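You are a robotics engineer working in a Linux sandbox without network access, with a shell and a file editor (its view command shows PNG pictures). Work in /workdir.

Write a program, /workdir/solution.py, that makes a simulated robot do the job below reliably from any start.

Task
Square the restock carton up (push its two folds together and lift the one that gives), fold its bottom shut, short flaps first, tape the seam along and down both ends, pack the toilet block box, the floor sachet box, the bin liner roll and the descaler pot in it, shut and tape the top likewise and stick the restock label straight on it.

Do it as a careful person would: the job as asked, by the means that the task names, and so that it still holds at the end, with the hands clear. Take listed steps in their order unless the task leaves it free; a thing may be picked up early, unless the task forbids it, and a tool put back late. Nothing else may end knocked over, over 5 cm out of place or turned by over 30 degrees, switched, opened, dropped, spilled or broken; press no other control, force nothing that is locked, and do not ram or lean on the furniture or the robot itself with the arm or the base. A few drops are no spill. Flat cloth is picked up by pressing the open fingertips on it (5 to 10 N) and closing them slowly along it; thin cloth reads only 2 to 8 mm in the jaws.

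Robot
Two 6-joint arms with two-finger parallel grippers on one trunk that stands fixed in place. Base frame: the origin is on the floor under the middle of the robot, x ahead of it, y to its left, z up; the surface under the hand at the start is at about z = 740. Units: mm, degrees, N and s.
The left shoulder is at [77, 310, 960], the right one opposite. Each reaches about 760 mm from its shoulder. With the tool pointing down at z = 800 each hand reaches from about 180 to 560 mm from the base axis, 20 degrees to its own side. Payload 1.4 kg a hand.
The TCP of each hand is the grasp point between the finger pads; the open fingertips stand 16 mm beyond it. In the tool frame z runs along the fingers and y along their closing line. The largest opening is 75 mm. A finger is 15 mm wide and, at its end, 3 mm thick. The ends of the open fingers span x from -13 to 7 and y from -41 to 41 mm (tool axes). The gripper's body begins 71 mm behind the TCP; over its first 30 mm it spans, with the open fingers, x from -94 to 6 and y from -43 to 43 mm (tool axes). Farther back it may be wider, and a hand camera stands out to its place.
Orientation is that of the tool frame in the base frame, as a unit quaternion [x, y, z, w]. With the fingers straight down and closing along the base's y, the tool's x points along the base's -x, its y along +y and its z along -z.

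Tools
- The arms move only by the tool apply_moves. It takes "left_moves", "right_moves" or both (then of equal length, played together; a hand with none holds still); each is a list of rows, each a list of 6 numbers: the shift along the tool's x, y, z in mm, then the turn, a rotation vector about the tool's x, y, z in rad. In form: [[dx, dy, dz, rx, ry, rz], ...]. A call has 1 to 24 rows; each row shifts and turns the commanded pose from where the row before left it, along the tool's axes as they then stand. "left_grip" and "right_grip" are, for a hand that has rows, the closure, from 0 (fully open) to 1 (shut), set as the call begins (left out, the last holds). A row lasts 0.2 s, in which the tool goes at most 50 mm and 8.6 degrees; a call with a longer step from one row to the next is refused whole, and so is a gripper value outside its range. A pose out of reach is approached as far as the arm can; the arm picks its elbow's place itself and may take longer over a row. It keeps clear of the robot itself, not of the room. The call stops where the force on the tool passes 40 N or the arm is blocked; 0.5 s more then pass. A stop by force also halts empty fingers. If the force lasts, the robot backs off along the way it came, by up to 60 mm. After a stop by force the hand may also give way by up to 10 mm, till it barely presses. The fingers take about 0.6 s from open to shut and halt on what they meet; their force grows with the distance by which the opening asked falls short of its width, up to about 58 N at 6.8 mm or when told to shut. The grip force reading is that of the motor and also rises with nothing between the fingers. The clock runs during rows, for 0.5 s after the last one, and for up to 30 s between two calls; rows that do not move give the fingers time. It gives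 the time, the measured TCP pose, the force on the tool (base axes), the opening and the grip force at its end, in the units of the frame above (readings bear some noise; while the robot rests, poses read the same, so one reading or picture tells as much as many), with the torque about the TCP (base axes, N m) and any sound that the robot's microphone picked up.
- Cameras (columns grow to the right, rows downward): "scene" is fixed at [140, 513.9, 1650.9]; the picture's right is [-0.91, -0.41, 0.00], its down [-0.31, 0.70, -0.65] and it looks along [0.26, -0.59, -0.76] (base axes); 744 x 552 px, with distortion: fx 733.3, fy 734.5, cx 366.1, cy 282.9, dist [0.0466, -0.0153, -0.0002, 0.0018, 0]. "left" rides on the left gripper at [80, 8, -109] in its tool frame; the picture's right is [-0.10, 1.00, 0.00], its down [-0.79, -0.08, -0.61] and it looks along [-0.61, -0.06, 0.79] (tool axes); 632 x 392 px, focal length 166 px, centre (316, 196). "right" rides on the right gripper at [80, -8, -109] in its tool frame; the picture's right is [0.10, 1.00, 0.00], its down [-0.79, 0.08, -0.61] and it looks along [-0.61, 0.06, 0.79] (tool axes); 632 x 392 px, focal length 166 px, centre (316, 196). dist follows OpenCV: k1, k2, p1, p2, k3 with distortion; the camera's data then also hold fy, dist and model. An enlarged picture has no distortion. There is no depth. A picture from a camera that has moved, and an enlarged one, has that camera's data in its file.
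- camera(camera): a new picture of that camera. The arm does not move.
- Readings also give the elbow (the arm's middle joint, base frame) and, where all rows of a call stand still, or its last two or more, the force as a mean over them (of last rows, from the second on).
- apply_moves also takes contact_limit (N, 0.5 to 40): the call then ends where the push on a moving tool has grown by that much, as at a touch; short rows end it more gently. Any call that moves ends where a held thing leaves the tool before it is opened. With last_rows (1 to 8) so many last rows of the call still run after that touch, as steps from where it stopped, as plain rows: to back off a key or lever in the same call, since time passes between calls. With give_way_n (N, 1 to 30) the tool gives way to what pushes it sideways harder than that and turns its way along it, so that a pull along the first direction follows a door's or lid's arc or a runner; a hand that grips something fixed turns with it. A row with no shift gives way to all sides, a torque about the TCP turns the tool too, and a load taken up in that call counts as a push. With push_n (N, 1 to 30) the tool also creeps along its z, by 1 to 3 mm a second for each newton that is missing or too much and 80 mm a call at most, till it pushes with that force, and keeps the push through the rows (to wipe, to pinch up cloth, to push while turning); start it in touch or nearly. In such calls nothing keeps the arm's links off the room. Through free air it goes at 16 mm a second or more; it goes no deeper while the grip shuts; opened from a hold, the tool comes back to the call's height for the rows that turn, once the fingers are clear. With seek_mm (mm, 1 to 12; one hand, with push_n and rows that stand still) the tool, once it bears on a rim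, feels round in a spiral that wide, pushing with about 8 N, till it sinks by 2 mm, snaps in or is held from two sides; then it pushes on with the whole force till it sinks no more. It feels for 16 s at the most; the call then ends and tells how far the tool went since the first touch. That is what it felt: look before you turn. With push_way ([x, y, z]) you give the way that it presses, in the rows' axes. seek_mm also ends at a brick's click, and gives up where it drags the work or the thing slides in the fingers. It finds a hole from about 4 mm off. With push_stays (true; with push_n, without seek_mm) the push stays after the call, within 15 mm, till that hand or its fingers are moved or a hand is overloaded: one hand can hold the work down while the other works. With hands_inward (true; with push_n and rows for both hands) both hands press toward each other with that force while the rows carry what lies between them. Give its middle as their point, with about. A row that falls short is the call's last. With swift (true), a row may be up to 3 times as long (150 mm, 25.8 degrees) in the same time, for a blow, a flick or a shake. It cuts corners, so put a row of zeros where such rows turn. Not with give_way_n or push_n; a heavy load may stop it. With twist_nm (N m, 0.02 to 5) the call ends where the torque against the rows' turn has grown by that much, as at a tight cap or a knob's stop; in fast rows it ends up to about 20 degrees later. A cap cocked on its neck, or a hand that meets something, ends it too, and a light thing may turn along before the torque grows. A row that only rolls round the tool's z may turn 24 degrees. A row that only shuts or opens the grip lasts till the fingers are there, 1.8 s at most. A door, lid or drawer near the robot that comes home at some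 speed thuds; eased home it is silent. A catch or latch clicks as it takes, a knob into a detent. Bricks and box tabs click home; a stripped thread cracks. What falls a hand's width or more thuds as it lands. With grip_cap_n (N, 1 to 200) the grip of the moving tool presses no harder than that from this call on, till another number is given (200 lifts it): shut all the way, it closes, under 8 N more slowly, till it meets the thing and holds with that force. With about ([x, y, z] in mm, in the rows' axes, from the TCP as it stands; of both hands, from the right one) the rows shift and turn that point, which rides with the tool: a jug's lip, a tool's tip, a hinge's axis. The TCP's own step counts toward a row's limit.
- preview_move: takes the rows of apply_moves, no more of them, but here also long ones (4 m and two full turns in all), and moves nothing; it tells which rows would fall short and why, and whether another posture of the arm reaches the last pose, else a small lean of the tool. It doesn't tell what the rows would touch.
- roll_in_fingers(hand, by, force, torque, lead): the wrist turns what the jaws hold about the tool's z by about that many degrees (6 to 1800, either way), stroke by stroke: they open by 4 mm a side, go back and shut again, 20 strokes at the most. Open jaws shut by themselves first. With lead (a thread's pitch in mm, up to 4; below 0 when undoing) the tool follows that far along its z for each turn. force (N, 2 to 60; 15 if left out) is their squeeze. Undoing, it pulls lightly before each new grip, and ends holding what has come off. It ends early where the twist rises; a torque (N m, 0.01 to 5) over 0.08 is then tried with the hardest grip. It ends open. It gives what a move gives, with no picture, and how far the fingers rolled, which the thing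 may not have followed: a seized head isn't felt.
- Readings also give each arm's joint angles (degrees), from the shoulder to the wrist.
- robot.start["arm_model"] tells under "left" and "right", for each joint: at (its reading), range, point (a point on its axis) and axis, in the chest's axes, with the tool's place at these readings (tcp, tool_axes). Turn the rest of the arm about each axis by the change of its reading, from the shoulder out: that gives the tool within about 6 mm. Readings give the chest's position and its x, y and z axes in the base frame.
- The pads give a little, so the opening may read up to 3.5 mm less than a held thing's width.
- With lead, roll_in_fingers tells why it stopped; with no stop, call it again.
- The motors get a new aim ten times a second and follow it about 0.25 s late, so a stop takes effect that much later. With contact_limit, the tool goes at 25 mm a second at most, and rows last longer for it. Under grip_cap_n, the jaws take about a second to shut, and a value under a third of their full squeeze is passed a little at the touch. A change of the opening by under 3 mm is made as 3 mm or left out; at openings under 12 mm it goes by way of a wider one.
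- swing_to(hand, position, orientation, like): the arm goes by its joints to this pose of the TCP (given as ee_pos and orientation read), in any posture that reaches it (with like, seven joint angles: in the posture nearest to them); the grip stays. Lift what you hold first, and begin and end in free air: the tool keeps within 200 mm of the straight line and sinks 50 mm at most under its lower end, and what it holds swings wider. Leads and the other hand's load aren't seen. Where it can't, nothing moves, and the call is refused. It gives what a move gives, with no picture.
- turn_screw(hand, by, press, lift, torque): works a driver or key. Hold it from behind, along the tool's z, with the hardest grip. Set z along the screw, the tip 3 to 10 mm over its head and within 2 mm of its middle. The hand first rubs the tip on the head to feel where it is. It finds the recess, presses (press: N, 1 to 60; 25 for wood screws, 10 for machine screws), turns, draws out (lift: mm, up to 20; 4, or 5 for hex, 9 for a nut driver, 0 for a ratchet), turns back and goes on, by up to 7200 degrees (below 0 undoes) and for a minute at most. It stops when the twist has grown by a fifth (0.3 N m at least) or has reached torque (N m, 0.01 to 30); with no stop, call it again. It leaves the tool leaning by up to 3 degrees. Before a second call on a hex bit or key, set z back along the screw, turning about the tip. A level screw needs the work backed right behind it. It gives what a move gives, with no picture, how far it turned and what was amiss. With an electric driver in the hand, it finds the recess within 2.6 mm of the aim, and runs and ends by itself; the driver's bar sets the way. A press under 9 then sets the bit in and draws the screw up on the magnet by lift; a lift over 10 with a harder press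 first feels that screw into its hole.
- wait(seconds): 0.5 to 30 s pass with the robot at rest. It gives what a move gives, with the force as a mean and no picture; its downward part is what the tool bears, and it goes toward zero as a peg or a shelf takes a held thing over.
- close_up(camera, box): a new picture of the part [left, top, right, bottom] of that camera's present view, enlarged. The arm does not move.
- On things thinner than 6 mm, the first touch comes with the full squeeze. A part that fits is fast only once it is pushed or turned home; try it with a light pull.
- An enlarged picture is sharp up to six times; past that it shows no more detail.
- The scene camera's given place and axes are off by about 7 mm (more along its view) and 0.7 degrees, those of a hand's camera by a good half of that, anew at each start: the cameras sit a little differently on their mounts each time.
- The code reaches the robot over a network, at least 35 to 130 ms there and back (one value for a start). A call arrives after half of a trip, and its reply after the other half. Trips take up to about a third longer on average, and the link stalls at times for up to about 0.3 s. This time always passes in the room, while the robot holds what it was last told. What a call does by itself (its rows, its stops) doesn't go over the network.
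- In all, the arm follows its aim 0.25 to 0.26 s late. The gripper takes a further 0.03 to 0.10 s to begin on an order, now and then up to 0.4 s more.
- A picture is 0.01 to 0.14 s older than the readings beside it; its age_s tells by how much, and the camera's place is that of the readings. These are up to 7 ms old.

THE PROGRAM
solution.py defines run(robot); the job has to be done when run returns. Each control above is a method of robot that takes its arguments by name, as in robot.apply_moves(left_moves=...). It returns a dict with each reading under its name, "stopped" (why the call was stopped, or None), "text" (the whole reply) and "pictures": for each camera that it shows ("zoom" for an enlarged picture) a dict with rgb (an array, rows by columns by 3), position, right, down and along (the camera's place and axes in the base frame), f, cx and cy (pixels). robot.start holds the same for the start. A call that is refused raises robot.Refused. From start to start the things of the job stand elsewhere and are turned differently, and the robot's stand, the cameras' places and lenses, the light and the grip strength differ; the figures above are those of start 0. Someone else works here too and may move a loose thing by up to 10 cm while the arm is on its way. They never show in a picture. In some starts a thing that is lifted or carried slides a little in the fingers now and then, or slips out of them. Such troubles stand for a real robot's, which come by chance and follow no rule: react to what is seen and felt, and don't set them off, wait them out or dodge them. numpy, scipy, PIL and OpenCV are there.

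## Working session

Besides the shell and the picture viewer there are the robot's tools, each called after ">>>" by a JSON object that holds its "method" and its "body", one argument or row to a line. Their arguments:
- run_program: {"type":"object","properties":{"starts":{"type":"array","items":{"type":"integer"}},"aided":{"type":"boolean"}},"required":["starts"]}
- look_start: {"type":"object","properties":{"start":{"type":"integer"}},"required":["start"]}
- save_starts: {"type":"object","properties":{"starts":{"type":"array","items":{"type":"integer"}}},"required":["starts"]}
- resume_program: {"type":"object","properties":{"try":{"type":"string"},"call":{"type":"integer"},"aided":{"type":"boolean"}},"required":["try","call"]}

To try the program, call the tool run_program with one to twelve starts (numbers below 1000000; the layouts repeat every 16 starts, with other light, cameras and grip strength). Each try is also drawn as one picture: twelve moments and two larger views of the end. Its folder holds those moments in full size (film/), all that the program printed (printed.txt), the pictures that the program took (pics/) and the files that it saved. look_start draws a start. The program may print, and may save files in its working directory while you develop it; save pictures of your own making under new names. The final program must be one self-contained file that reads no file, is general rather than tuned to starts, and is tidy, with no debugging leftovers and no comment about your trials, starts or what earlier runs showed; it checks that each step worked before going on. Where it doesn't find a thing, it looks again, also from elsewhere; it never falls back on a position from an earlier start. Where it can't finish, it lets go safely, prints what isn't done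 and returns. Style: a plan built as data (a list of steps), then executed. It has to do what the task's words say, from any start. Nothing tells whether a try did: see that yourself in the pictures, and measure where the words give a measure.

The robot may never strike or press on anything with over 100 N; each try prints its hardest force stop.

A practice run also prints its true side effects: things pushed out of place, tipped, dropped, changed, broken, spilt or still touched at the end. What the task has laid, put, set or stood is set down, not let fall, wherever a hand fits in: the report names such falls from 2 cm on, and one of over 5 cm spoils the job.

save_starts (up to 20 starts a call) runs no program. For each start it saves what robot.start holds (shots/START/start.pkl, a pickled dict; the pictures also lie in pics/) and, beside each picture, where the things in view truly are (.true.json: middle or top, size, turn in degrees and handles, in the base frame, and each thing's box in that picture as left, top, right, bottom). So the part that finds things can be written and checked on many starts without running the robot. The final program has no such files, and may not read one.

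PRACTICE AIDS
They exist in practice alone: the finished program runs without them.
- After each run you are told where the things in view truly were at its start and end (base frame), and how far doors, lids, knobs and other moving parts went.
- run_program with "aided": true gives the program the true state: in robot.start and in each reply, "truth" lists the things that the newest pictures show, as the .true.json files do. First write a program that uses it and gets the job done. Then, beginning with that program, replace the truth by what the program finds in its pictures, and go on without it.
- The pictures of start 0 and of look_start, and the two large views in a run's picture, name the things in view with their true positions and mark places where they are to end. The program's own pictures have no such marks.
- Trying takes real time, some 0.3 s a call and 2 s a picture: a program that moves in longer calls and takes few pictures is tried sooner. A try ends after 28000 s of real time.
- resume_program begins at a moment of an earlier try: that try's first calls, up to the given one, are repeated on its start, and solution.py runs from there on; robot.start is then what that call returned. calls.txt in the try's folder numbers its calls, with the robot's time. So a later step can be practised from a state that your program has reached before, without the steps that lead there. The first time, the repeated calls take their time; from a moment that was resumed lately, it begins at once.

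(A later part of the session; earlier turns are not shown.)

```bash
cd /workdir && wc -l core.py sight.py carton.py scene.py job.py devjob.py ghost.py g6.py solution.py && cat core.py
```

```text
   406 core.py
   344 sight.py
   162 carton.py
   347 scene.py
   515 job.py
   100 devjob.py
    31 ghost.py
    14 g6.py
    19 solution.py
  1938 total
import cv2
import numpy as np
from scipy import ndimage, optimize, sparse, spatial
from scipy.spatial.transform import Rotation

UP = np.array([0.0, 0.0, 1.0])
NONE = np.zeros(3)
TABLE = 740.0


class Failed(Exception):
    """A step did not work."""


# ---------------------------------------------------------------- geometry

def unit(v):
    v = np.asarray(v, float)
    return v / np.linalg.norm(v, axis=-1, keepdims=True)


def cos(deg):
    return np.cos(np.radians(deg))


def sin(deg):
    return np.sin(np.radians(deg))


def wrap(deg, period=360):
    return (deg + period / 2) % period - period / 2


def level(heading):
    """Horizontal unit vector(s) with this heading."""
    return np.stack([cos(heading), sin(heading), 0.0 * np.asarray(heading)], -1)


def heading(v):
    return np.degrees(np.arctan2(v[..., 1], v[..., 0]))


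def spin(axis, deg):
    """Rotation matrices about an axis."""
    vectors = unit(axis) * np.radians(deg)[..., None]
    return Rotation.from_rotvec(vectors.reshape(-1, 3)).as_matrix().reshape(vectors.shape + (3,))


def axes(z, x):
    """Rotation whose z is given and whose x is as near as can be to the one given."""
    z, x = np.broadcast_arrays(unit(z), x)
    y = unit(np.cross(z, x))
    return np.stack([np.cross(y, z), y, z], -1)


def leaning(head, tilt, roll):
    """Fingers down, then leaning by `tilt` toward the heading `head`, rolled about their own line."""
    return spin(UP, head) @ spin([0, -1, 0], tilt) @ np.diag([-1.0, 1, -1]) @ spin(UP, roll)


def grid(*values):
    return [v.ravel() for v in np.meshgrid(*values, indexing='ij')]


def pose(point, R=np.eye(3), at=NONE):
    """Pose(s) with orientation R that put the local point `at` on `point`."""
    origin = point - (R @ np.asarray(at, float)[..., None])[..., 0]
    T = np.zeros(origin.shape[:-1] + (4, 4))
    T[..., :3, :3], T[..., :3, 3], T[..., 3, 3] = R, origin, 1
    return T


def place(T, points):
    return np.asarray(points, float) @ np.swapaxes(T[..., :3, :3], -1, -2) + (
        T[..., :3, 3] if np.ndim(points) == 1 else T[..., None, :3, 3])


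def shifted(T, by):
    return pose(T[..., :3, 3] + by, T[..., :3, :3])


def step(A, B):
    """Shift and rotation vector that lead from pose A to pose B, in A's axes."""
    D = np.linalg.inv(A) @ B
    return np.r_[D[:3, 3], Rotation.from_matrix(D[:3, :3]).as_rotvec()]


def motion(steps):
    """Pose(s) for a shift and a rotation vector."""
    return pose(steps[..., :3], Rotation.from_rotvec(steps[..., 3:]).as_matrix())


def between(A, B, t):
    return A @ motion(step(A, B) * t)


def pieces(A, B, mm, deg):
    """How many steps of this length and angle it takes from A to B."""
    s = step(A, B)
    return int(np.ceil(max(np.linalg.norm(s[:3]) / mm, np.degrees(np.linalg.norm(s[3:])) / deg, 1)))


def block(T, size, centre=NONE):
    """An obstacle: a box of this size about a point of the frame T."""
    return place(T, centre), T[:3, :3], np.asarray(size) / 2


def clearance(centres, radii, obstacles):
    """Smallest gap between spheres and obstacles, which are blocks or (centres, radii) of spheres."""
    c = centres.astype(np.float32)
    gap = np.full(c.shape[:-1], 999, np.float32)
    for obstacle in obstacles:
        parts = [np.asarray(part, np.float32) for part in obstacle]
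        if len(parts) == 3:
            d = np.abs((c - parts[0]) @ parts[1]) - parts[2]
            out = np.maximum(d, 0)
            deep = np.maximum(np.maximum(d[..., 0], d[..., 1]), d[..., 2])
            gap = np.minimum(gap, np.sqrt(np.einsum('...i,...i', out, out)) + np.minimum(deep, 0))
        else:
            d = (c * c).sum(-1)[..., None] - 2 * c @ parts[0].T + (parts[0] ** 2).sum(-1)
            gap = np.minimum(gap, (np.sqrt(np.maximum(d, 0)) - parts[1]).min(-1))
    return (gap - radii).min(-1)


# ---------------------------------------------------------------- arms

LOW = np.array([-148, -88, 2, -88, 2, -118.0])
HIGH = np.array([173, 118, 175, 88, 178, 118.0])
UPPER, FORE, FORE_BEND, WRIST, HAND, HAND_ASIDE = 264.0, 252.3, 13.76, 73.8, 166.4, 44.2
FRICTION = np.array([0.26, 0.72, 0.5, 0.45, 0.45, 0.35])        # degrees by which a joint trails
STIFFNESS = np.array([80, 80, 80, 11.5, 11.5, 11.0])            # N m per radian
SWEEP = np.array([8, 8, 6, 4, 3, 2.5])                          # mm that a degree sweeps
TIP = np.array([-1.0, 0.0, 13.0])
FINGER = [(-4, 12, 3), (2, 12, 3), (-14, 0, 4), (2, 0, 4), (-23, -10, 5), (2, -10, 5), (-31, -20, 6.5),
          (-14, -20, 6.5), (1, -20, 6.5), (-42, -30, 8.5), (0, -30, 8.5), (-54, -40, 11), (-28, -40, 11),
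          (-1, -40, 11), (-80, -60, 16), (-44, -60, 16), (-6, -60, 16)]
TRUNK = block(pose([0, 0, 895]), (250, 800, 40))
NOTHING = np.zeros((0, 4))


def stances(apart=12):
    """Orientations of a hand, evenly spread from pointing down to a little above level."""
    head, tilt = np.transpose([(head, tilt) for tilt in range(0, 100, apart)
                               for head in np.linspace(0, 360, int(360 / apart * sin(tilt)) + 1, endpoint=False)])
    return (leaning(head, tilt, 0.0)[:, None] @ spin(UP, np.arange(0, 360, apart))).reshape(-1, 3, 3)


STANCES = stances()
TURNS, NEIGHBOURS = spatial.cKDTree(STANCES.reshape(-1, 9)).query(STANCES.reshape(-1, 9), 20)
TURNS = 8 * TURNS ** 2


class Arm:
    """Shape, kinematics and state of one arm. Poses are true ones: the readings, corrected."""

    def __init__(self, name):
        self.name, self.side = name, 1 if name == 'left' else -1
        self.offset, self.base, self.lens = np.zeros(6), np.zeros(3), np.eye(4)
        self.held, self.weight = NOTHING, (0.0, NONE)
        self.point, self.push, self.lead = TIP, NONE, np.zeros(6)
        self.read = self.sent = self.aim = self.width = self.force = self.tint = self.eye = self.focal = None

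    def links(self, q, true=True):
        """Shoulder, elbow, wrist joints and tool pose for these joint angles."""
        out, across = level(-self.side * q[..., 0]), level(90 - self.side * q[..., 0])

        def along(deg):
            return sin(deg)[..., None] * out + cos(deg)[..., None] * UP

        pitch, yaw, roll = q[..., 1:4].sum(-1), self.side * (q[..., 4:5] - 90), -self.side * q[..., 5:6]
        shoulder = np.array([60, 300 * self.side, 960]) + self.base * true + 20 * out
        elbow = shoulder + UPPER * along(q[..., 1])
        knuckle = elbow + FORE * along(q[..., 1] + q[..., 2] - FORE_BEND)
        wrist = knuckle + WRIST * along(pitch)
        z, n = along(pitch) * cos(yaw) + across * sin(yaw), along(pitch - 90)
        x = -n * cos(roll) - np.cross(z, n) * sin(roll)
        return shoulder, elbow, knuckle, wrist, pose(wrist + HAND * z + HAND_ASIDE * x, axes(z, x))

    def tool(self, q, true=True):
        return self.links(q, true)[-1]

    def joints(self, T, true=True):
        """Joint angles for tool poses, and how far inside their ranges they are."""
        x, z = T[..., :3, 0], T[..., :3, 2]
        w = T[..., :3, 3] - HAND * z - HAND_ASIDE * x - [60, 300 * self.side, 960] - self.base * true
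        turn = heading(w)
        pitch = np.degrees(np.arctan2((z * level(turn)).sum(-1), z[..., 2]))
        pitch = wrap(pitch - 110) + 110
        yaw = np.degrees(np.arcsin(np.clip((z * level(turn + 90)).sum(-1), -1, 1)))
        r = np.hypot(w[..., 0], w[..., 1]) - 20 - WRIST * sin(pitch)
        h = w[..., 2] - WRIST * cos(pitch)
        span = np.hypot(r, h)
        bend = np.degrees(np.arccos(np.clip((span ** 2 - UPPER ** 2 - FORE ** 2) / (2 * UPPER * FORE), -1, 1)))
        lift = np.degrees(np.arctan2(r, h) - np.arctan2(FORE * sin(bend), UPPER + FORE * cos(bend)))
        m = cos(pitch)[..., None] * level(turn) - sin(pitch)[..., None] * UP
        roll = np.degrees(np.arctan2((np.cross(m, x) * z).sum(-1), (m * x).sum(-1)))
        q = np.stack([-self.side * turn, lift, bend + FORE_BEND, pitch - lift - bend - FORE_BEND,
                      90 + self.side * yaw, -self.side * roll], -1)
        room = np.minimum(q - LOW - self.offset.clip(0), HIGH + self.offset.clip(None, 0) - q).min(-1)
        return q, np.minimum(room, bend - 24)

    @property
    def q(self):
        return self.read + self.offset

    @property
    def now(self):
        return self.tool(self.q)

    @property
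    def tip(self):
        return place(self.now, TIP)

    @property
    def working(self):
        """Where the tool's working point is."""
        return place(self.now, self.point)

    def flex(self, q, force, at):
        """Degrees by which the joints give when the tool's point `at` exerts this force."""
        points = place(self.tool(q + np.r_[np.zeros((1, 6)), np.eye(6) * 0.01]), at)
        return np.degrees((points[1:] - points[0]) @ force / np.radians(10) / STIFFNESS)

    def strength(self, way):
        """The hardest push that way for which the joints need not give so far that the arm counts as blocked."""
        give = step(self.now, self.tool(self.q + self.flex(self.q, 20 * way, self.point)))
        return 20 * min(132 / np.linalg.norm(give[:3]), 0.44 / np.linalg.norm(give[3:]))

    def hand(self, width=None, bare=0):
        """Spheres (x, y, z, r) that fill the gripper and its load, less `bare` mm of the fingertips."""
        half = (self.width if width is None else width) / 2
        balls = [(x, s * (half + min(r * (0.5 if z > 5 else 0.9), 10)), z, r)
                 for x, z, r in FINGER for s in (1, -1) if z <= 15 - bare]
        balls += [(x, y, -82, 22) for x in (-76, -44, -12) for y in (-22, 22)]
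        balls += [(-44, 0, -112, 31), (-44, 0, -140, 31), (87, 8 * self.side, -123, 21)]
        balls += [(x, 8 * self.side, -127, 9) for x in (10, 35, 58)]
        return np.r_[balls, self.held]

    def spheres(self, q, hand):
        shoulder, elbow, knuckle, wrist, T = self.links(q)
        out = level(-self.side * q[..., 0])
        over_elbow, over_wrist = (sin(pitch) * UP - cos(pitch) * out
                                  for pitch in (q[..., 1:3].sum(-1)[..., None], q[..., 1:4].sum(-1)[..., None]))
        bend, motor = elbow + 60 * over_elbow, wrist + 70 * over_wrist
        limbs = [shoulder + (elbow - shoulder) * t for t in (0.4, 0.7, 1)]
        limbs += [bend + (knuckle - bend) * t for t in (0.1, 0.3, 0.5, 0.75, 1)]
        limbs += [(knuckle + motor) / 2, motor, wrist]
        centres = np.concatenate([np.stack(limbs, -2), place(T, hand[:, :3])], -2)
        return centres, np.r_[45, 45, 50, 48, 42, 40, 38, 42, 40, 40, 38, hand[:, 3]]

    def body(self, T=None, width=None, berth=32):
        """The arm as an obstacle, where it is or with its tool at T."""
        centres, radii = self.spheres(self.q if T is None else self.joints(T)[0], self.hand(width))
        more = np.where(radii >= 16, berth, radii)
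        more[len(radii) - len(self.held):] = 10
        return centres, radii + more

    def rate(self, tracks, obstacles, hand):
        """Score candidate tracks (N, K, 4, 4) by joint room and by clearance; 0 is just feasible.

        `obstacles` holds one list for each of the K moments."""
        q, room = self.joints(tracks)
        jump = np.abs(np.diff(q, axis=1)).max((1, 2), initial=0)
        room = np.minimum(room.min(1), 70 - jump)
        gap = np.full(len(tracks), 25.0)
        for k in np.argsort(np.abs(np.linspace(-1, 1, tracks.shape[1])))[::-1]:
            alive = (room > 0) & (gap > -10)
            if alive.any():
                gap[alive] = np.minimum(gap[alive], clearance(*self.spheres(q[alive, k], hand), obstacles[k]))
        return np.minimum(room / 15, np.where(room > 0, gap / 12, -1))

    def stroke(self, points, obstacles, hand, liking=0):
        """Poses that lead the fingertip through the points, turning the hand as little as room allows."""
        tracks = pose(np.asarray(points)[:, None], STANCES, TIP)
        scores = np.array([self.rate(T[:, None], [near], hand) for T, near in zip(tracks, obstacles)])
        costs = np.where(scores > 0, 1 / scores.clip(0.02, 1.5) ** 2, 1e4 - scores) - liking
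        total, back = costs[0], []
        for cost in costs[1:]:
            ways = total[NEIGHBOURS] + TURNS
            back.append(NEIGHBOURS[np.arange(len(ways)), ways.argmin(1)])
            total = ways.min(1) + cost
        picks = [total.argmin()]
        for before in back[::-1]:
            picks.insert(0, before[picks[0]])
        moments = np.arange(len(picks))
        return tracks[moments, picks], scores[moments, picks].min()

    def route(self, goal, obstacles, hand, want=25):
        """Tool poses along a free way through joint space, found on a random road map."""
        ends = np.array([self.joints(self.aim)[0], self.joints(goal)[0]])
        tight = clearance(*self.spheres(ends, hand), obstacles) - 3
        random = np.random.default_rng(0)

        def free(q):
            away = np.linalg.norm((q[:, None] - ends) * SWEEP, axis=-1)
            return clearance(*self.spheres(q, hand), obstacles) >= (tight + away / 12).min(1).clip(None, want)

        def line(a, b, mm):
            return np.linspace(a, b, int(np.linalg.norm((b - a) * SWEEP) / mm) + 2)

        for count in (0, 200, 600):
            about = ends[0] + random.uniform(-0.5, 1.5, (count, 1)).clip(0, 1) * (ends[1] - ends[0])
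            nodes = about + random.normal(size=(count, 6)) * random.uniform(15, 170, (count, 1)) / SWEEP
            nodes = nodes.clip(LOW + [8, 8, 35, 10, 14, 10], HIGH - [8, 8, 8, 10, 14, 10])
            nodes = np.r_[ends, nodes[free(nodes) & (np.abs(self.joints(self.tool(nodes))[0] - nodes) < 1).all(1)]]
            cost = np.linalg.norm((nodes[:, None] - nodes) * SWEEP, axis=-1) + 40
            good = set()
            for _ in range(400):
                before = sparse.csgraph.dijkstra(cost, indices=1, return_predecessors=True)[1]
                if before[0] < 0:
                    break
                chain = [0]
                while chain[-1] != 1:
                    chain.append(before[chain[-1]])
                for edge in zip(chain, chain[1:]):
                    if edge not in good and not free(line(*nodes[list(edge)], 14)).all():
                        cost[edge] = cost[edge[::-1]] = 0
                        break
                    good.add(edge)
                else:
                    way = [line(nodes[a], nodes[b], 30)[1:] for a, b in zip(chain, chain[1:])]
                    return list(self.tool(np.concatenate(way)))
        raise Failed(f'no free way for the {self.name} arm')


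class Rig:
    """Moves the soft arms along true poses, leading the joints by their friction and their load."""

    def __init__(self, robot):
        self.robot, self.heard = robot, ''
        self.left, self.right = self.arms = Arm('left'), Arm('right')
        self.take(robot.start)
        for arm in self.arms:
            self.rest(arm)

    def take(self, reply):
        for arm in self.arms:
            if arm.name + '_ee_pos' in reply:
                R = Rotation.from_quat(reply[arm.name + '_orientation']).as_matrix()
                arm.read = arm.joints(pose(reply[arm.name + '_ee_pos'], R), true=False)[0]
                arm.width = reply[arm.name + '_gripper_width']
                arm.force = np.array(reply[arm.name + '_contact_force'])
        return reply

    def other(self, arm):
        return self.right if arm is self.left else self.left

    @staticmethod
    def rest(arm):
        arm.aim, arm.sent, arm.lead, arm.push = arm.now, arm.tool(arm.read, true=False), np.zeros(6), NONE

    def move(self, tracks, push=None, width=None, mm=32, deg=6, **options):
        """Lead the arms together through their poses, ramping to the given pushes (N)."""
        push, width, self.heard = push or {}, width or {}, ''
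        tracks = {arm: np.r_[[arm.aim], np.reshape(track, (-1, 4, 4))] for arm, track in tracks.items()}
        legs = len(next(iter(tracks.values()))) - 1
        pushes = {arm: np.r_[[arm.push], push[arm]] if np.ndim(push.get(arm)) == 2
                  else np.linspace(arm.push, push.get(arm, arm.push), legs + 1) for arm in tracks}
        counts = [max(max(pieces(*tracks[arm][k:k + 2], mm, deg), int(np.ptp(pushes[arm][k:k + 2], axis=0).max() / 2))
                      for arm in tracks) for k in range(legs)]
        plans = {arm: self.commands(arm, tracks[arm], pushes[arm], counts) for arm in tracks}
        rows = [{arm: plan[0] for arm, plan in plans.items()}]
        for k in range(1, sum(counts) + 1):
            n = max(pieces(plan[k - 1][0], plan[k][0], 48, 8.3) for plan in plans.values())
            rows += [{arm: (between(plan[k - 1][0], plan[k][0], (i + 1) / n), *plan[k][1:])
                      for arm, plan in plans.items()} for i in range(n)]
        for first in range(0, len(rows) - 1, 24):
            part, call = rows[first:first + 25], dict(options)
            for arm in tracks:
                call[arm.name + '_moves'] = [step(a[arm][0], b[arm][0]).tolist() for a, b in zip(part, part[1:])]
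                if arm in width:
                    call[arm.name + '_grip'] = 1 - width[arm] / 75
            reply = self.take(self.robot.apply_moves(**call))
            for arm in tracks:
                arm.sent, arm.aim, arm.lead, arm.push = part[-1][arm]
            self.heard += ' '.join(line for line in reply['text'].splitlines() if 'heard' in line)
            if reply['stopped'] or 'out of reach' in reply['text']:
                for arm in tracks:
                    self.rest(arm)
                raise Failed(f"the robot stopped: {reply['stopped'] or 'a pose was out of reach'}")

    @staticmethod
    def commands(arm, track, pushes, counts):
        """(pose to send, true aim, friction lead, push) for each row of a track."""
        aims = [between(track[k], track[k + 1], (i + 1) / n) for k, n in enumerate(counts) for i in range(n)]
        forces = np.concatenate([np.linspace(pushes[k], pushes[k + 1], n + 1)[1:] for k, n in enumerate(counts)])
        qs, room = arm.joints(np.array([arm.aim] + aims))
        if room[1:].min() < min(room[0], 0) - 4:
            raise Failed(f'a pose is out of reach of the {arm.name} arm')
        plan = [(arm.sent, arm.aim, arm.lead, arm.push)]
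        for aim, q, moved, force in zip(aims, qs[1:], np.diff(qs, axis=0), forces):
            lead = np.clip(plan[-1][2] + 2 * moved, -FRICTION, FRICTION)
            give = arm.flex(q, force, arm.point) + arm.flex(q, UP * arm.weight[0], arm.weight[1])
            order = np.clip(q - arm.offset + lead + give, LOW + 0.3, HIGH - 0.3)
            plan.append((arm.tool(order, true=False), aim, lead, force))
        return plan

    def go(self, arm, track, push=None, width=None, **options):
        self.move({arm: track}, None if push is None else {arm: np.asarray(push, float)},
                  None if width is None else {arm: width}, **options)

    def travel(self, arm, goal, obstacles, width=None):
        """Go to a pose through free air."""
        hand = np.r_[arm.hand(), arm.hand(width)] if width is not None else arm.hand()
        way = arm.route(goal, [*obstacles, TRUNK, self.other(arm).body(berth=45)], hand)
        self.go(arm, way, push=NONE, width=width, mm=40, deg=7)
```

```bash
cd /workdir && cat carton.py
```

```text
from sight import *
from typing import NamedTuple
# ---------------------------------------------------------------- the carton
LONG, WIDE, FLAP, BOARD, TOP = 240.0, 170.0, 85.0, 4.0, 53.0
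INSIDE = -44.0
UPRIGHT, ON_FLAPS = TABLE + TOP, TABLE + 136      # heights of its middle
STATION = np.array([445, -130])     # where both arms work best on it
FOLDING, PACKING, TAPING = 75, 77, 112      # its seam's turns from the line to the right shoulder
LABEL_PLACE = pose([0, 25, TOP + 3], spin(UP, 180))
STRAIGHT, SHUT = (0, 0, 0, 0), (90, 90, 90, 90)
TABLE_TOP = np.array([325.0, 600.0])
RIM = (46.5, 46.5, 51.0, 51.0)      # creases of the flaps, from the middle of the walls


class Form(NamedTuple):
    """How the opened carton is folded. Flap angles (0 straight, 90 shut) go in the order +x, -x, +y, -y."""
    upper: tuple = STRAIGHT
    lower: tuple = STRAIGHT
    corner: float = 90
    taped: bool = False


def carton(T, form):
    """The opened carton as blocks. T lies in its middle, x along the seam, z toward the upper flaps."""
    blocks = []
    for k, out in enumerate(level(np.array([form.corner - 90, form.corner + 90, 90, -90]))):
        middle = (-1) ** k * (level(0) * LONG if k < 2 else level(form.corner) * WIDE) / 2
        length = WIDE if k < 2 else LONG
        blocks.append(block(T @ pose(middle, axes(UP, out)), (BOARD, length + BOARD, 2 * RIM[k])))
        for way, angle in ((UP, form.upper[k]), (-UP, form.lower[k])):
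            along = cos(angle) * way - sin(angle) * out
            frame = pose(middle + way * RIM[k], axes(along, cos(angle) * out + sin(angle) * way))
            blocks.append(block(T @ frame, (BOARD, length - 6, FLAP), UP * FLAP / 2))
    return blocks


def flap_frame(k, angle):
    """Frame on the crease of an upper flap, in the carton's axes: z up the flap, x out of its outer face."""
    out = level([0, 180, 90, -90][k])
    return pose(out * (LONG, WIDE)[k // 2] / 2 + UP * RIM[k], axes(UP, out)) @ pose(NONE, spin([0, -1, 0], angle))


def carton_model(T, form):
    """The look of the opened carton, lying or standing on the table as T says."""
    blocks, lines, paint = carton(np.eye(4), form), [], []
    bends = np.transpose([STRAIGHT, form.upper, form.lower]).ravel()
    for k, (centre, R, (x, y, z)) in enumerate(blocks):
        inner, outer = (centre + rectangle(-y, y, -z, z, side * x)[:, [2, 0, 1]] @ R.T for side in (-1, 1))
        lines += [outer if bends[k] > 20 else outer[1:], inner[1:]] if k % 3 else [outer[1:3], outer[3:], inner[1:3]]
        paint.append(('card', filled(outer)[::2]))
    x, y = grid(*[np.arange(-210, 211, 35)] * 2)
    ground = place(np.linalg.inv(T), np.c_[T[0, 3] + x, T[1, 3] + y, 0 * x + TABLE])
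    paint.append(('table', ground[clearance(ground[:, None], 0, blocks) < 110][::2]))
    if form.taped:
        paint = [(colour, points[(np.abs(points[:, 1]) > 30) | (points[:, 2] < -20)]) for colour, points in paint]
        lines, paint = lines + [TAPE], paint + [('orange', filled(TAPE))]
    return Model(lines, paint, blocks)


TAPE = rectangle(-122, 122, -24, 24, TOP + 0.5)
FLOOR = block(pose([500, 0, TABLE - 500]), (3000, 3000, 1000))
GUN = np.array([(0, 0, c, 12) for c in (-17, 0, 17)] + [(-12, 22, c, 7) for c in (-20, 20)]
               + [(a, b, c, 14) for a, b in ((-25, 8), (-50, 14)) for c in (-15, 15)]
               + [(-105 + 25 * cos(t), 59 + 25 * sin(t), 0, 33) for t in range(0, 360, 60)]
               + [(a, 33.5, 0, 18) for a in (-175, -200, -225, -255, -280)], float)
HANDLE = np.array([-235, 33.5, 0])
GUN_MIDDLE = np.array([-130, 45, 0])


def gun_grip(along, lean, flip):
    """The tool on the handle, in the gun's frame (x to the roller, y to the roll's side); flip 1 has the camera ahead."""
    return pose([along, HANDLE[1], 0], axes([sin(lean), 0, -cos(lean)], [flip, 0, 0]))


TAPING_GRIP = gun_grip(-195, 12, 1)


def gun_pose(box, x, z, gam, cant=0):
    x, z, gam = np.asarray(x, float), np.asarray(z) + TOP, np.asarray(gam, float)
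    R = spin(UP, cant) @ spin([0, 1, 0], gam) @ np.array([[1, 0, 0], [0, 0, 1.], [0, -1, 0]])
    return box @ pose(np.stack([x, 0 * gam, z], -1), R)


class Good(NamedTuple):
    size: tuple
    slot: tuple         # its place in the carton
    turns: tuple        # the ways in which it may lie there


GOODS = {'toilet block box': Good((100, 52, 40), (53, -47), (0, 180)),
         'floor sachet box': Good((85, 48, 36), (-57, -47), (-10, 0, 10, 170, 180, 190)),
         'bin liner roll': Good((120, 44, 36), (43, 16), (0, 180)),
         'descaler pot': Good((52, 52, 41), (-62, 22), tuple(range(0, 360, 20)))}


class Load(NamedTuple):
    balls: np.ndarray   # spheres that fill it
    width: float        # between the jaws
    squeeze: float
    weight: float
    middle: np.ndarray


def balls(length, width, height):
    x, y = grid(np.linspace(-1, 1, 4) * (length - height) / 2, np.array([-1, 1]) * (width - height) / 2)
    return np.c_[x, y, 0 * x, 0 * x + height / 2]


LOADS = {'tape gun': Load(GUN, 22, 200, 4.2, GUN_MIDDLE),
         **{name: Load(balls(*good.size), good.size[1], 25, 1.0, NONE) for name, good in GOODS.items()}}


def packet(size, colour):
    """A printed box with a coloured stripe along one side of its top."""
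    x, y, z = np.array(size) / 2
    sides = np.array([[(a, b, z), (a, b, -z)] for a in (-x, x) for b in (-y, y)])
    return Model([rectangle(-x, x, -y, y, z), rectangle(-x, x, y - 15, y, z), rectangle(-x, x, -y, y, -z), *sides],
                 [(colour, filled(rectangle(-x, x, y - 15, y, z))), ('white', filled(rectangle(-x, x, -y, y - 15, z)))],
                 [block(np.eye(4), size)])


def slanted(outline):
    return outline @ spin([1, 0, 0], 54).T


FOLD_A, FOLD_B, FOLD_C = 120.0, -120.0, -290.0      # along the flat carton: left fold, hinge under it, right fold
LABEL, FEEDER = rectangle(-45.5, 45.5, -57, 57, 0), rectangle(-59, 59, -33, 85, -1)
LEAFLET = slanted(rectangle(-210, 210, -164, 164, 0))
MODELS = {
    'toilet block box': packet(GOODS['toilet block box'].size, 'blue'),
    'floor sachet box': packet(GOODS['floor sachet box'].size, 'green'),
    'bin liner roll': Model([rectangle(-59, 59, -22, 22, 0), *[np.array([(x, -14, 13), (x, 0, 18), (x, 14, 13)]) for x in (-30, 30)]],
                            [('yellow', filled(rectangle(-30, 30, -18, 18, 10))),
                             *[('dark', filled(rectangle(x, x + 28, -18, 18, 10))[::2]) for x in (-60, 32)]]),
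    'descaler pot': Model([circle(0, 0, 26, 20.5)], [('red', filled(circle(0, 0, 26, 20.5))), ('red', filled(circle(0, 0, 26, 17)))]),
    'label': Model([LABEL, FEEDER[1:]], [('white', filled(LABEL)), ('dark', dotted(FEEDER[1:] * 0.92, 16)[0])]),
    'tape gun': Model([circle(-105, 59, 54, 24), circle(-105, 59, 37, 26), rectangle(-295, -175, 22.5, 44.5, 16), circle(0, 0, 12, 27)],
                      [('red', filled(circle(-105, 59, 37, 26))), ('orange', circle(-105, 59, 46, 24)),
                       ('red', filled(rectangle(-295, -175, 22.5, 44.5, 16))), ('dark', circle(0, 0, 6, 27)[::3])]),
    'flat carton': Model([rectangle(FOLD_C, -53, -136, 136, 10), rectangle(-47, FOLD_A, -131.5, 131.5, 8)],
                         [('card', filled(rectangle(FOLD_C, FOLD_A, -134, 134, 8))),
                          ('table', dotted(rectangle(FOLD_C - 18, FOLD_A + 18, -152, 152, 0), 70)[0])]),
    'stuck label': Model([LABEL], [('white', filled(LABEL))]),
    'seam': Model([TAPE], [('orange', dotted(rectangle(-115, 115, -8, 8, TOP), 10)[0])]),
    'short flap': Model([rectangle(-82, 82, 10, FLAP, x)[1:, [2, 0, 1]] for x in (-2, 2)], [('card', [40 * UP])]),
    'table': Model([rectangle(-325, 325, -600, 600, 0)], [('table', dotted(rectangle(-300, 300, -570, 570, 0), 90)[0])]),
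    'leaflet': Model([LEAFLET], [('white', dotted(LEAFLET * 0.95, 50)[0]), ('table', dotted(LEAFLET[:2] - [0, 25, 0], 50)[0])])}

SOLIDS = {  # size, centre and slant of the blocks that fill each thing
    **{name: [(good.size, NONE, 0)] for name, good in GOODS.items()},
    'label': [((120, 118, 75), (0, 26, -38.5), 0), ((91, 26, 1), (0, -45, -1), 0)],
    'tape gun': [((104, 104, 50), (-105, 59, -4), 0), ((125, 24, 44), (-235, 33.5, -7), 0), ((64, 40, 54), (-20, 8, -2), 0)],
    'flat carton': [((410, 270, 9), (-85, 0, 2), 0)],
    'leaflet': [((424, 332, 60), (0, 0, -31), 54)],
    'table': [((100, 3000, 2000), (385, 0, 0), 0)]}
SEARCH = {  # where a thing is sought at first: middle, heading, and how far off each may be
    'table': ((580, -260, TABLE), -15, (160, 200), 40),
    'leaflet': ((680, -300, TABLE + 132.6), -100, (240, 280), 50),
    'label': ((660, 50, LABEL_HEIGHT), -100, (180, 260), 80),
    'tape gun': ((500, -600, TABLE + 29), 0, (330, 220), 70),
    'flat carton': ((440, -150, TABLE + 2), 85, (180, 220), 70),
    **{name: ((460, 130, TABLE + good.size[2] / 2), 0, (280, 300), 180) for name, good in GOODS.items()}}
```

```bash
cd /workdir && cat scene.py
```

```text
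from carton import *


class Scene(Sight):
    """The robot with what it knows of the things on the table."""

    def __init__(self, robot):
        super().__init__(robot)
        self.at, self.packed = {}, {}
        self.station = self.gun_home = self.held = None
        self.form, self.maybe, self.attempt = Form(), [], 0     # maybe: other poses and forms that the carton may be in

    @property
    def box(self):
        return self.at['carton']

    @box.setter
    def box(self, T):
        self.at['carton'] = T

    def reform(self, **changes):
        self.form = self.form._replace(**changes)

    def room(self, *but):
        """The table and all things on it but the opened carton and those named, as obstacles."""
        return [FLOOR] + [block(T @ pose(NONE, spin([1, 0, 0], slant)), size, centre) for name, T in self.at.items()
                          if name not in but for size, centre, slant in SOLIDS.get(name, ())]

    def shape(self, T=None, **changes):
        """The opened carton as obstacles, as it is or elsewhere and otherwise."""
        return carton(self.box if T is None else T, self.form._replace(**changes)) if 'carton' in self.at else []

    def model(self, name, T, form):
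        return carton_model(T, form) if name == 'carton' else MODELS[name]

    def locate(self, name, views, reach, swing):
        """Fit a thing to the views, near where it is thought to be; False if they do not bear it out."""
        others = self.room(name)[1:] + (self.shape() if name != 'carton' else [])
        fits = [(*self.model(name, T, form).fit(views, T, reach, swing * (name != 'descaler pot'), others), form)
                for T, form in [(self.at[name], self.form)] + self.maybe * (name == 'carton')]
        T, shares, form = max(fits, key=lambda fit: fit[1] @ [0.3, 1])
        self.sighted(name, views, T, shares)
        good = (shares > {'table': (0.35, 0.15), 'carton': (0.4, 0.17)}.get(name, (0.55, 0.25))).all()
        if good:
            self.at[name], self.form, self.maybe = T, form, self.maybe * (name != 'carton')
        return good

    def outline(self, name):
        return place(self.at[name], self.model(name, self.at[name], self.form).edges[::3])

    def look(self, name, reach=30, swing=12, arms=None):
        """Bring a camera to a thing and find it; if need be from other sides and farther afield. Returns the views."""
        rays, views = [], []
        for _ in range(4):
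            points = self.outline(name)
            far = 150 + 0.55 * np.ptp(points, axis=0).max() + 0.5 * reach
            plans = {arm: self.lookout(arm, points.mean(0), far, self.room() + self.shape(), rays) for arm in arms or self.arms}
            arm = max(plans, key=lambda arm: plans[arm][2])
            if plans[arm][2] > -5:
                rays.append(plans[arm][1])
                self.reach(arm, plans[arm][0])
            views = views[-2:] + self.glance(points, reach)
            if views and self.locate(name, views, reach, swing):
                return views
            reach, swing = max(reach, 130), max(swing, 45)
        raise Failed(f'the {name} is not to be found')

    def confirm(self, name, arms=None):
        """Glance at a thing from where the hands are. Returns the small motion by which it is off its former place."""
        before = self.at[name]
        views = self.glance(self.outline(name), arms=arms)
        if not (views and self.locate(name, views, 14, 6)):
            self.look(name, 130, 45, arms)
            raise Failed(f'the {name} was not where it had been')
        return self.at[name] @ np.linalg.inv(before)

    def take_stock(self):
        """Calibrate the arms and find all things."""
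        self.at = {}
        views = self.survey()
        for name, (middle, turn, reach, swing) in SEARCH.items():
            self.at[name] = pose(np.array(middle), spin(UP, turn))
            if not self.locate(name, views[::2] if name in GOODS else views, reach, swing):
                self.look(name, max(reach), swing)
        self.gun_home = self.at['tape gun']

    def best(self, arm, tracks, obstacles, hand, what, liking=0):
        """The track with the most room, of candidates (N, K, 4, 4) with a list of obstacles for each moment."""
        scores = arm.rate(tracks, [[TRUNK, *self.room(), *more] for more in obstacles], hand)
        k = np.argmax(np.where(scores > 0, scores + liking, scores - 9))
        self.note(what, arm.name, 'score', scores[k], 'room', arm.joints(tracks[k])[1].min().round(), 'z', tracks[k, 0, :3, 2].round(1))
        if scores[k] <= 0:
            raise Failed(f'the {arm.name} hand cannot reach to {what}')
        return tracks[k]

    def stroke(self, arm, points, obstacles, hand, what, liking=0):
        track, score = arm.stroke(points, [[TRUNK, *self.room(), *more] for more in obstacles], hand, liking)
        self.note(what, arm.name, 'score', score, 'z', track[0, :3, 2].round(1), track[-1, :3, 2].round(1))
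        if score <= 0:
            raise Failed(f'the {arm.name} hand cannot reach to {what}')
        return track

    def reach(self, arm, goal, width=None):
        self.travel(arm, goal, self.room() + self.shape(), width)

    def withdraw(self, arm, want=35):
        """Draw a hand back and up from what it is close to."""
        ways = unit([way for way in np.transpose(grid([-1, 0, 1], [-1, 0, 1], [0, 1, 3])) if way.any()])
        turns = np.r_[[np.eye(3)], spin(np.r_[np.eye(3), -np.eye(3)], np.full(6, 4))]
        obstacles, track = [TRUNK, *self.room(), *self.shape(), self.other(arm).body()], [arm.aim]
        for _ in range(14):
            poses = pose(track[-1][:3, 3] + 18 * ways[:, None], turns @ track[-1][:3, :3]).reshape(-1, 4, 4)
            q, room = arm.joints(poses)
            gaps = clearance(*arm.spheres(q, arm.hand()), obstacles)
            merit = gaps + 3 * (room - 8).clip(None, 0) + np.repeat(7 * ways @ (UP - track[-1][:3, 2]), len(turns))
            track.append(poses[np.argmax(merit + np.tile(np.eye(len(turns))[0], len(ways)) * 2)])
            if gaps[merit.argmax()] > want:
                break
        self.go(arm, track[1:], push=NONE, mm=18)

    def park(self, arm):
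        if arm.side * arm.tip[1] < 380 or arm.tip[2] < 950:
            self.reach(arm, pose([300, 450 * arm.side, 1000], leaning(20 * arm.side, 15, 0)))

    def clear(self):
        """Park both hands; the one first that is not held in by the other."""
        try:
            self.park(self.left)
        except Failed:
            self.park(self.right)
            self.park(self.left)
        self.park(self.right)

    def settle(self, arm, point):
        """Make up for the joints' friction, till the tool's working point is at this place."""
        for _ in range(2):
            miss = point - arm.working
            if np.abs(miss).max() > 0.8:
                self.go(arm, shifted(arm.aim, miss.clip(-6, 6)))

    def inside(self, points):
        """How far points lie inside the table's edges."""
        return (TABLE_TOP - np.abs(place(np.linalg.inv(self.at['table']), points)[..., :2])).min(-1)

    def facing(self, spot, height, turn):
        """The upright carton at a spot, its seam turned this far from the line to the right shoulder."""
        return pose([*spot[:2], height], spin(UP, heading(spot[:2] - np.array([60, -300])) + turn))


class Carrying(Scene):
    """Picking things up and setting them down."""

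    @staticmethod
    def grips(name):
        """Poses of the tool, in a thing's frame, in which the jaws take it by its sides, and how handy they are."""
        if name == 'tape gun':
            lean, flip = grid(np.arange(15, 51, 7), [1, -1])
            return np.array([gun_grip(-200, *pair) for pair in zip(lean, flip)]), -lean / 300
        length, width, height = GOODS[name].size
        offsets, turns = (np.linspace(-1, 1, 5), [0, 180]) if length > width else ([0], np.arange(0, 360, 20))
        cants = [-20, 0, 20] if name == 'bin liner roll' else [0]
        along, lean, cant, turn = grid(np.multiply(offsets, 0.35 * (length - width)), np.arange(-48, 49, 8), cants, turns)
        points = np.c_[along, 0 * along, height / 2 - 12 + np.abs(cant) / 10]
        R = spin(UP, turn) @ spin([1, 0, 0], cant) @ leaning(0, lean, 0)
        return pose(points, R), -np.abs(along) / 80 - np.abs(lean) / 300 - np.abs(cant) / 100

    def on_table(self, arm, name, spots, grips):
        """Scores of coming down on a thing at these spots in these grips."""
        down = (spots[:, None] @ grips).reshape(-1, 4, 4)
        return arm.rate(np.stack([shifted(down, 60 * UP), down], 1), [[TRUNK, *self.room(name), *self.shape()]] * 2,
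                        arm.hand(LOADS[name].width + 22)).reshape(len(spots), -1)

    def free_spots(self, name, xs, ys, turns, keep_out):
        """Poses in which a thing could lie on the table, clear of all else."""
        x, y, turn = grid(xs, ys, turns)
        spots = pose(np.c_[x, y, 0 * x + self.at[name][2, 3]], spin(UP, turn))
        balls = LOADS[name].balls
        body = place(spots, balls[:, :3])
        clear = clearance(body, balls[:, 3], self.room(name)[1:] + self.shape()) > 28
        return spots[clear & (clearance(body, balls[:, 3], keep_out) > 5) & ((self.inside(body) - balls[:, 3]).min(1) > 10)]

    def transfer(self, name, spots, worth, arms):
        """The best way to bring a thing to one of these spots: its score, the arm, the grip and the spot."""
        grips, liking = self.grips(name)
        order = np.argsort(-worth)[:80]
        ways = [(-1, None, None, None)]
        for arm in arms if len(spots) else ():
            picks = self.on_table(arm, name, self.at[name][None], grips)[0]
            ks = np.argsort(-picks.clip(None, 1) - liking)[:24]
            both = np.minimum(self.on_table(arm, name, spots[order], grips[ks]), picks[ks]).clip(None, 1)
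            least = np.minimum(both, worth[order, None])
            i, k = np.unravel_index(np.argmax(least + (both + worth[order, None]) / 4 + liking[ks]), both.shape)
            ways.append((least[i, k], arm, grips[ks[k]], spots[order[i]]))
        return max(ways, key=lambda way: way[0])

    def fetch(self, name, arm, grip):
        """Take a thing and lift it."""
        load = LOADS[name]
        self.reach(arm, shifted(self.at[name] @ grip, 65 * UP), min(load.width + 34, 75))
        self.confirm(name, [arm])
        down = self.at[name] @ grip
        self.go(arm, [shifted(down, 45 * UP), down], width=min(load.width + 24, 75), mm=12)
        if arm.tip[2] > place(down, TIP)[2] + 14:
            raise Failed(f'the jaws do not get down round the {name}')
        self.go(arm, down, width=0, grip_cap_n=load.squeeze)
        self.watch('gripped', 400, self.at[name][:3, 3])
        if abs(arm.width - load.width + 2) > 6:
            self.go(arm, down, width=min(load.width + 24, 75), grip_cap_n=200)
            raise Failed(f'the {name} is not in the jaws')
        inside = np.linalg.inv(grip)
        arm.held, arm.weight = np.c_[place(inside, load.balls[:, :3]), load.balls[:, 3]], (load.weight, place(inside, load.middle))
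        self.held = name, arm, grip, self.at.pop(name)
        self.go(arm, shifted(down, 60 * UP), mm=15)

    def lower(self, way, opening=24):
        """Lower the held thing along tool poses, let it go and draw back the same way."""
        name, arm, grip, _ = self.held
        self.go(arm, way[:-1], mm=23)
        self.go(arm, way[-1], mm=9)
        self.watch('lowered', 400, way[-1][:3, 3])
        if arm.now[2, 3] > way[-1][2, 3] + 16:
            self.go(arm, way[-2::-1], mm=23)
            raise Failed(f'something is in the way of the {name}')
        arm.held, arm.weight, arm.point = NOTHING, (0.0, NONE), TIP
        self.go(arm, way[-1])
        self.go(arm, way[-1], width=min(LOADS[name].width + opening, 75), grip_cap_n=200)
        self.at[name], self.held = way[-1] @ np.linalg.inv(grip), None
        self.go(arm, way[-2::-1], mm=23)

    def set_down(self, spot=None):
        """Set the held thing on the table, if no spot is given where it was taken from."""
        name, arm, grip, origin = self.held
        way = shifted((origin if spot is None else spot) @ grip, np.outer([65, 25, 0], UP))
        self.reach(arm, way[0])
        self.lower(way, 38 if name == 'tape gun' else 24)

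    def carry(self, name, score, arm, grip, spot):
        self.note('carry', name, 'score', score, *(() if arm is None else (arm.name, spot[:2, 3].round(), round(heading(spot[:3, 0])))))
        if score <= 0:
            raise Failed(f'there is no place to put the {name}')
        self.park(self.other(arm))
        self.fetch(name, arm, grip)
        self.set_down(spot)

    def in_carton(self, arm, name, grips, box):
        """For each grip, the best tool pose in which a good comes to rest at its place in the carton, and its score."""
        (_, width, height), (x, y), turns = GOODS[name]
        turn, cant, inward = grid(turns, [12, 18, 24, 30] if y < 0 else [-4, 0, 4, 8], [0, 7])
        foot = np.c_[x - np.sign(x) * inward, y + 0 * cant, INSIDE + np.abs(sin(cant)) * width / 2]
        spots = box @ pose(foot, spin([1, 0, 0], cant * np.sign(y)) @ spin(UP, turn), -UP * height / 2)
        down = spots[:, None] @ grips
        obstacles = [TRUNK, *self.room(name, 'flat carton'), *carton(box, Form((2,) * 4, SHUT))]
        scores = arm.rate(down.reshape(-1, 1, 4, 4), [obstacles], arm.hand(width + 6)).reshape(len(spots), -1)
        best = (scores.clip(None, 1.3) - cant[:, None] / 100 - inward[:, None] / 25).argmax(0), np.arange(len(grips))
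        return down[best], scores[best]

    def way_in(self, arm, name, grip, down):
        """Tool poses that lead a good down between the flaps, as far from them as can be, and their score."""
        load = LOADS[name]
        hand = np.r_[arm.hand(load.width + 6), np.c_[place(np.linalg.inv(grip), load.balls[:, :3]), load.balls[:, 3] - 4]]
        blocks = self.shape(upper=(5,) * 4)
        obstacles = [[TRUNK, *self.room(name)[1:], *blocks[::3], *blocks[1::3]]]
        nudges = np.transpose(grid([-9, 0, 9], [-6, 0, 6], [21], [-0.09, 0, 0.09], [-0.09, 0, 0.09], [0]))
        R, effort = self.box[:3, :3], np.count_nonzero(nudges, axis=1) / 60
        shifts, turns = nudges[:, :3] @ R.T, R @ motion(nudges)[:, :3, :3] @ R.T
        ways = [(0, [down], 9)]
        for k in range(11):
            picks = np.flatnonzero(~nudges[:, 0].astype(bool) | (k > 1))
            poses = np.concatenate([pose(way[0][:3, 3] + shifts[picks], turns[picks] @ way[0][:3, :3]) for _, way, _ in ways])
            scores = arm.rate(poses[:, None], obstacles, hand).reshape(len(ways), -1)
            costs = [[way[0]] for way in ways] + 4 * np.exp(-2 * scores.clip(None, 1.6)) + effort[picks]
            order = np.argsort(costs, axis=None)
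            order = order[np.sort(np.unique(poses[order].reshape(-1, 16).round(1), axis=0, return_index=True)[1])[:12]]
            ways = [(costs.flat[i], [poses[i], *ways[i // len(picks)][1]], min(ways[i // len(picks)][2], scores.flat[i])) for i in order]
        return np.array(ways[0][1]), ways[0][2]

    def staging(self, name, box, keep_out, least=-1.0):
        """The best way to bring a good to a free spot from where one hand can put it in the carton."""
        grips, (length, width, _) = self.grips(name)[0], GOODS[name].size
        spots = self.free_spots(name, np.arange(260, 640, 45), np.arange(-455, 420, 45), np.arange(0, 180 if length > width else 1, 20), keep_out)
        onward = least - np.linalg.norm(spots[:, :3, 3] - self.at[name][:3, 3], axis=1) / 4000
        for arm in self.arms:
            scores = self.in_carton(arm, name, grips, box)[1]
            ks = np.argsort(-scores)[:16]
            if len(spots) and scores.max() > 0:
                onward = np.maximum(onward, np.minimum(self.on_table(arm, name, spots, grips[ks]), scores[ks]).max(1))
        return self.transfer(name, spots, onward, self.arms)

    def packing(self, name):
        """The best way to bring a good straight into the carton: its score, the arm, the grip and the track."""
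        grips, liking = self.grips(name)
        options, ways = [], [(0, None, None, None)]
        for arm in self.arms:
            downs, scores = self.in_carton(arm, name, grips, self.box)
            picks = self.on_table(arm, name, self.at[name][None], grips)[0]
            scores = np.where(picks > 0.1, np.minimum(scores, picks + 0.2), -1)
            options += [(scores[k] + liking[k], scores[k], arm, grips[k], downs[k]) for k in np.argsort(-scores - liking)[:4]]
        for _, score, arm, grip, down in sorted(options, key=lambda option: -option[0])[:4]:
            if score > 0:
                track, free = self.way_in(arm, name, grip, down)
                ways.append((min(score, free + 0.3) + free / 10, arm, grip, track))
        return max(ways, key=lambda way: way[0])

    def pack(self, name):
        """Put a good in the carton; by way of a spot where the other hand takes over, if one hand cannot do it well."""
        for _ in range(4):
            if name in self.packed:
                return
            score, arm, grip, track = self.packing(name)
            detour = self.staging(name, self.box, []) if score < 0.45 else (0,)
            if detour[0] > score + 0.1:
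                self.carry(name, *detour)
            elif score > 0:
                self.note('pack', name, 'score', score, arm.name)
                self.park(self.other(arm))
                self.fetch(name, arm, grip)
                self.reach(arm, track[0])
                self.lower(self.confirm('carton', [arm]) @ track, 7)
                self.packed[name] = np.linalg.inv(self.box) @ self.at.pop(name)
                self.watch('packed')
            else:
                others = sorted((other for other in GOODS if other in self.at and other != name),
                                key=lambda other: np.linalg.norm(self.at[other][:3, 3] - self.at[name][:3, 3]))
                if not others:
                    break
                self.carry(others[0], *self.staging(others[0], self.box, [(self.at[name][None, :3, 3], np.array([130]))]))
        raise Failed(f'no hand can bring the {name} into the carton')

    def ready_gun(self):
        """Lay the tape gun so that the right hand can take it in the grip that it needs for taping."""
        name, right = 'tape gun', self.right
        if self.on_table(right, name, self.at[name][None], TAPING_GRIP[None]).max() < 0.6:
            spots = self.free_spots(name, np.arange(300, 720, 30), np.arange(-660, -300, 30), np.arange(-20, 90, 10), self.keep_out(45))
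            worth = self.on_table(right, name, spots, TAPING_GRIP[None])[:, 0].clip(None, 1)
            worth -= np.linalg.norm(place(spots, GUN_MIDDLE) - place(self.gun_home, GUN_MIDDLE), axis=1) / 600
            self.carry(name, *self.transfer(name, spots, worth, [right]))

    def return_gun(self):
        name = 'tape gun'
        if np.linalg.norm(place(self.at[name], GUN[:, :3]) - place(self.gun_home, GUN[:, :3]), axis=1).max() > 25:
            self.carry(name, *self.transfer(name, self.gun_home[None], np.ones(1), [self.right]))

    def keep_out(self, more=0):
        """The room that the carton needs about its station."""
        return [(np.array([[*self.station, TABLE + 20]]), np.array([195.0 + more]))]
```

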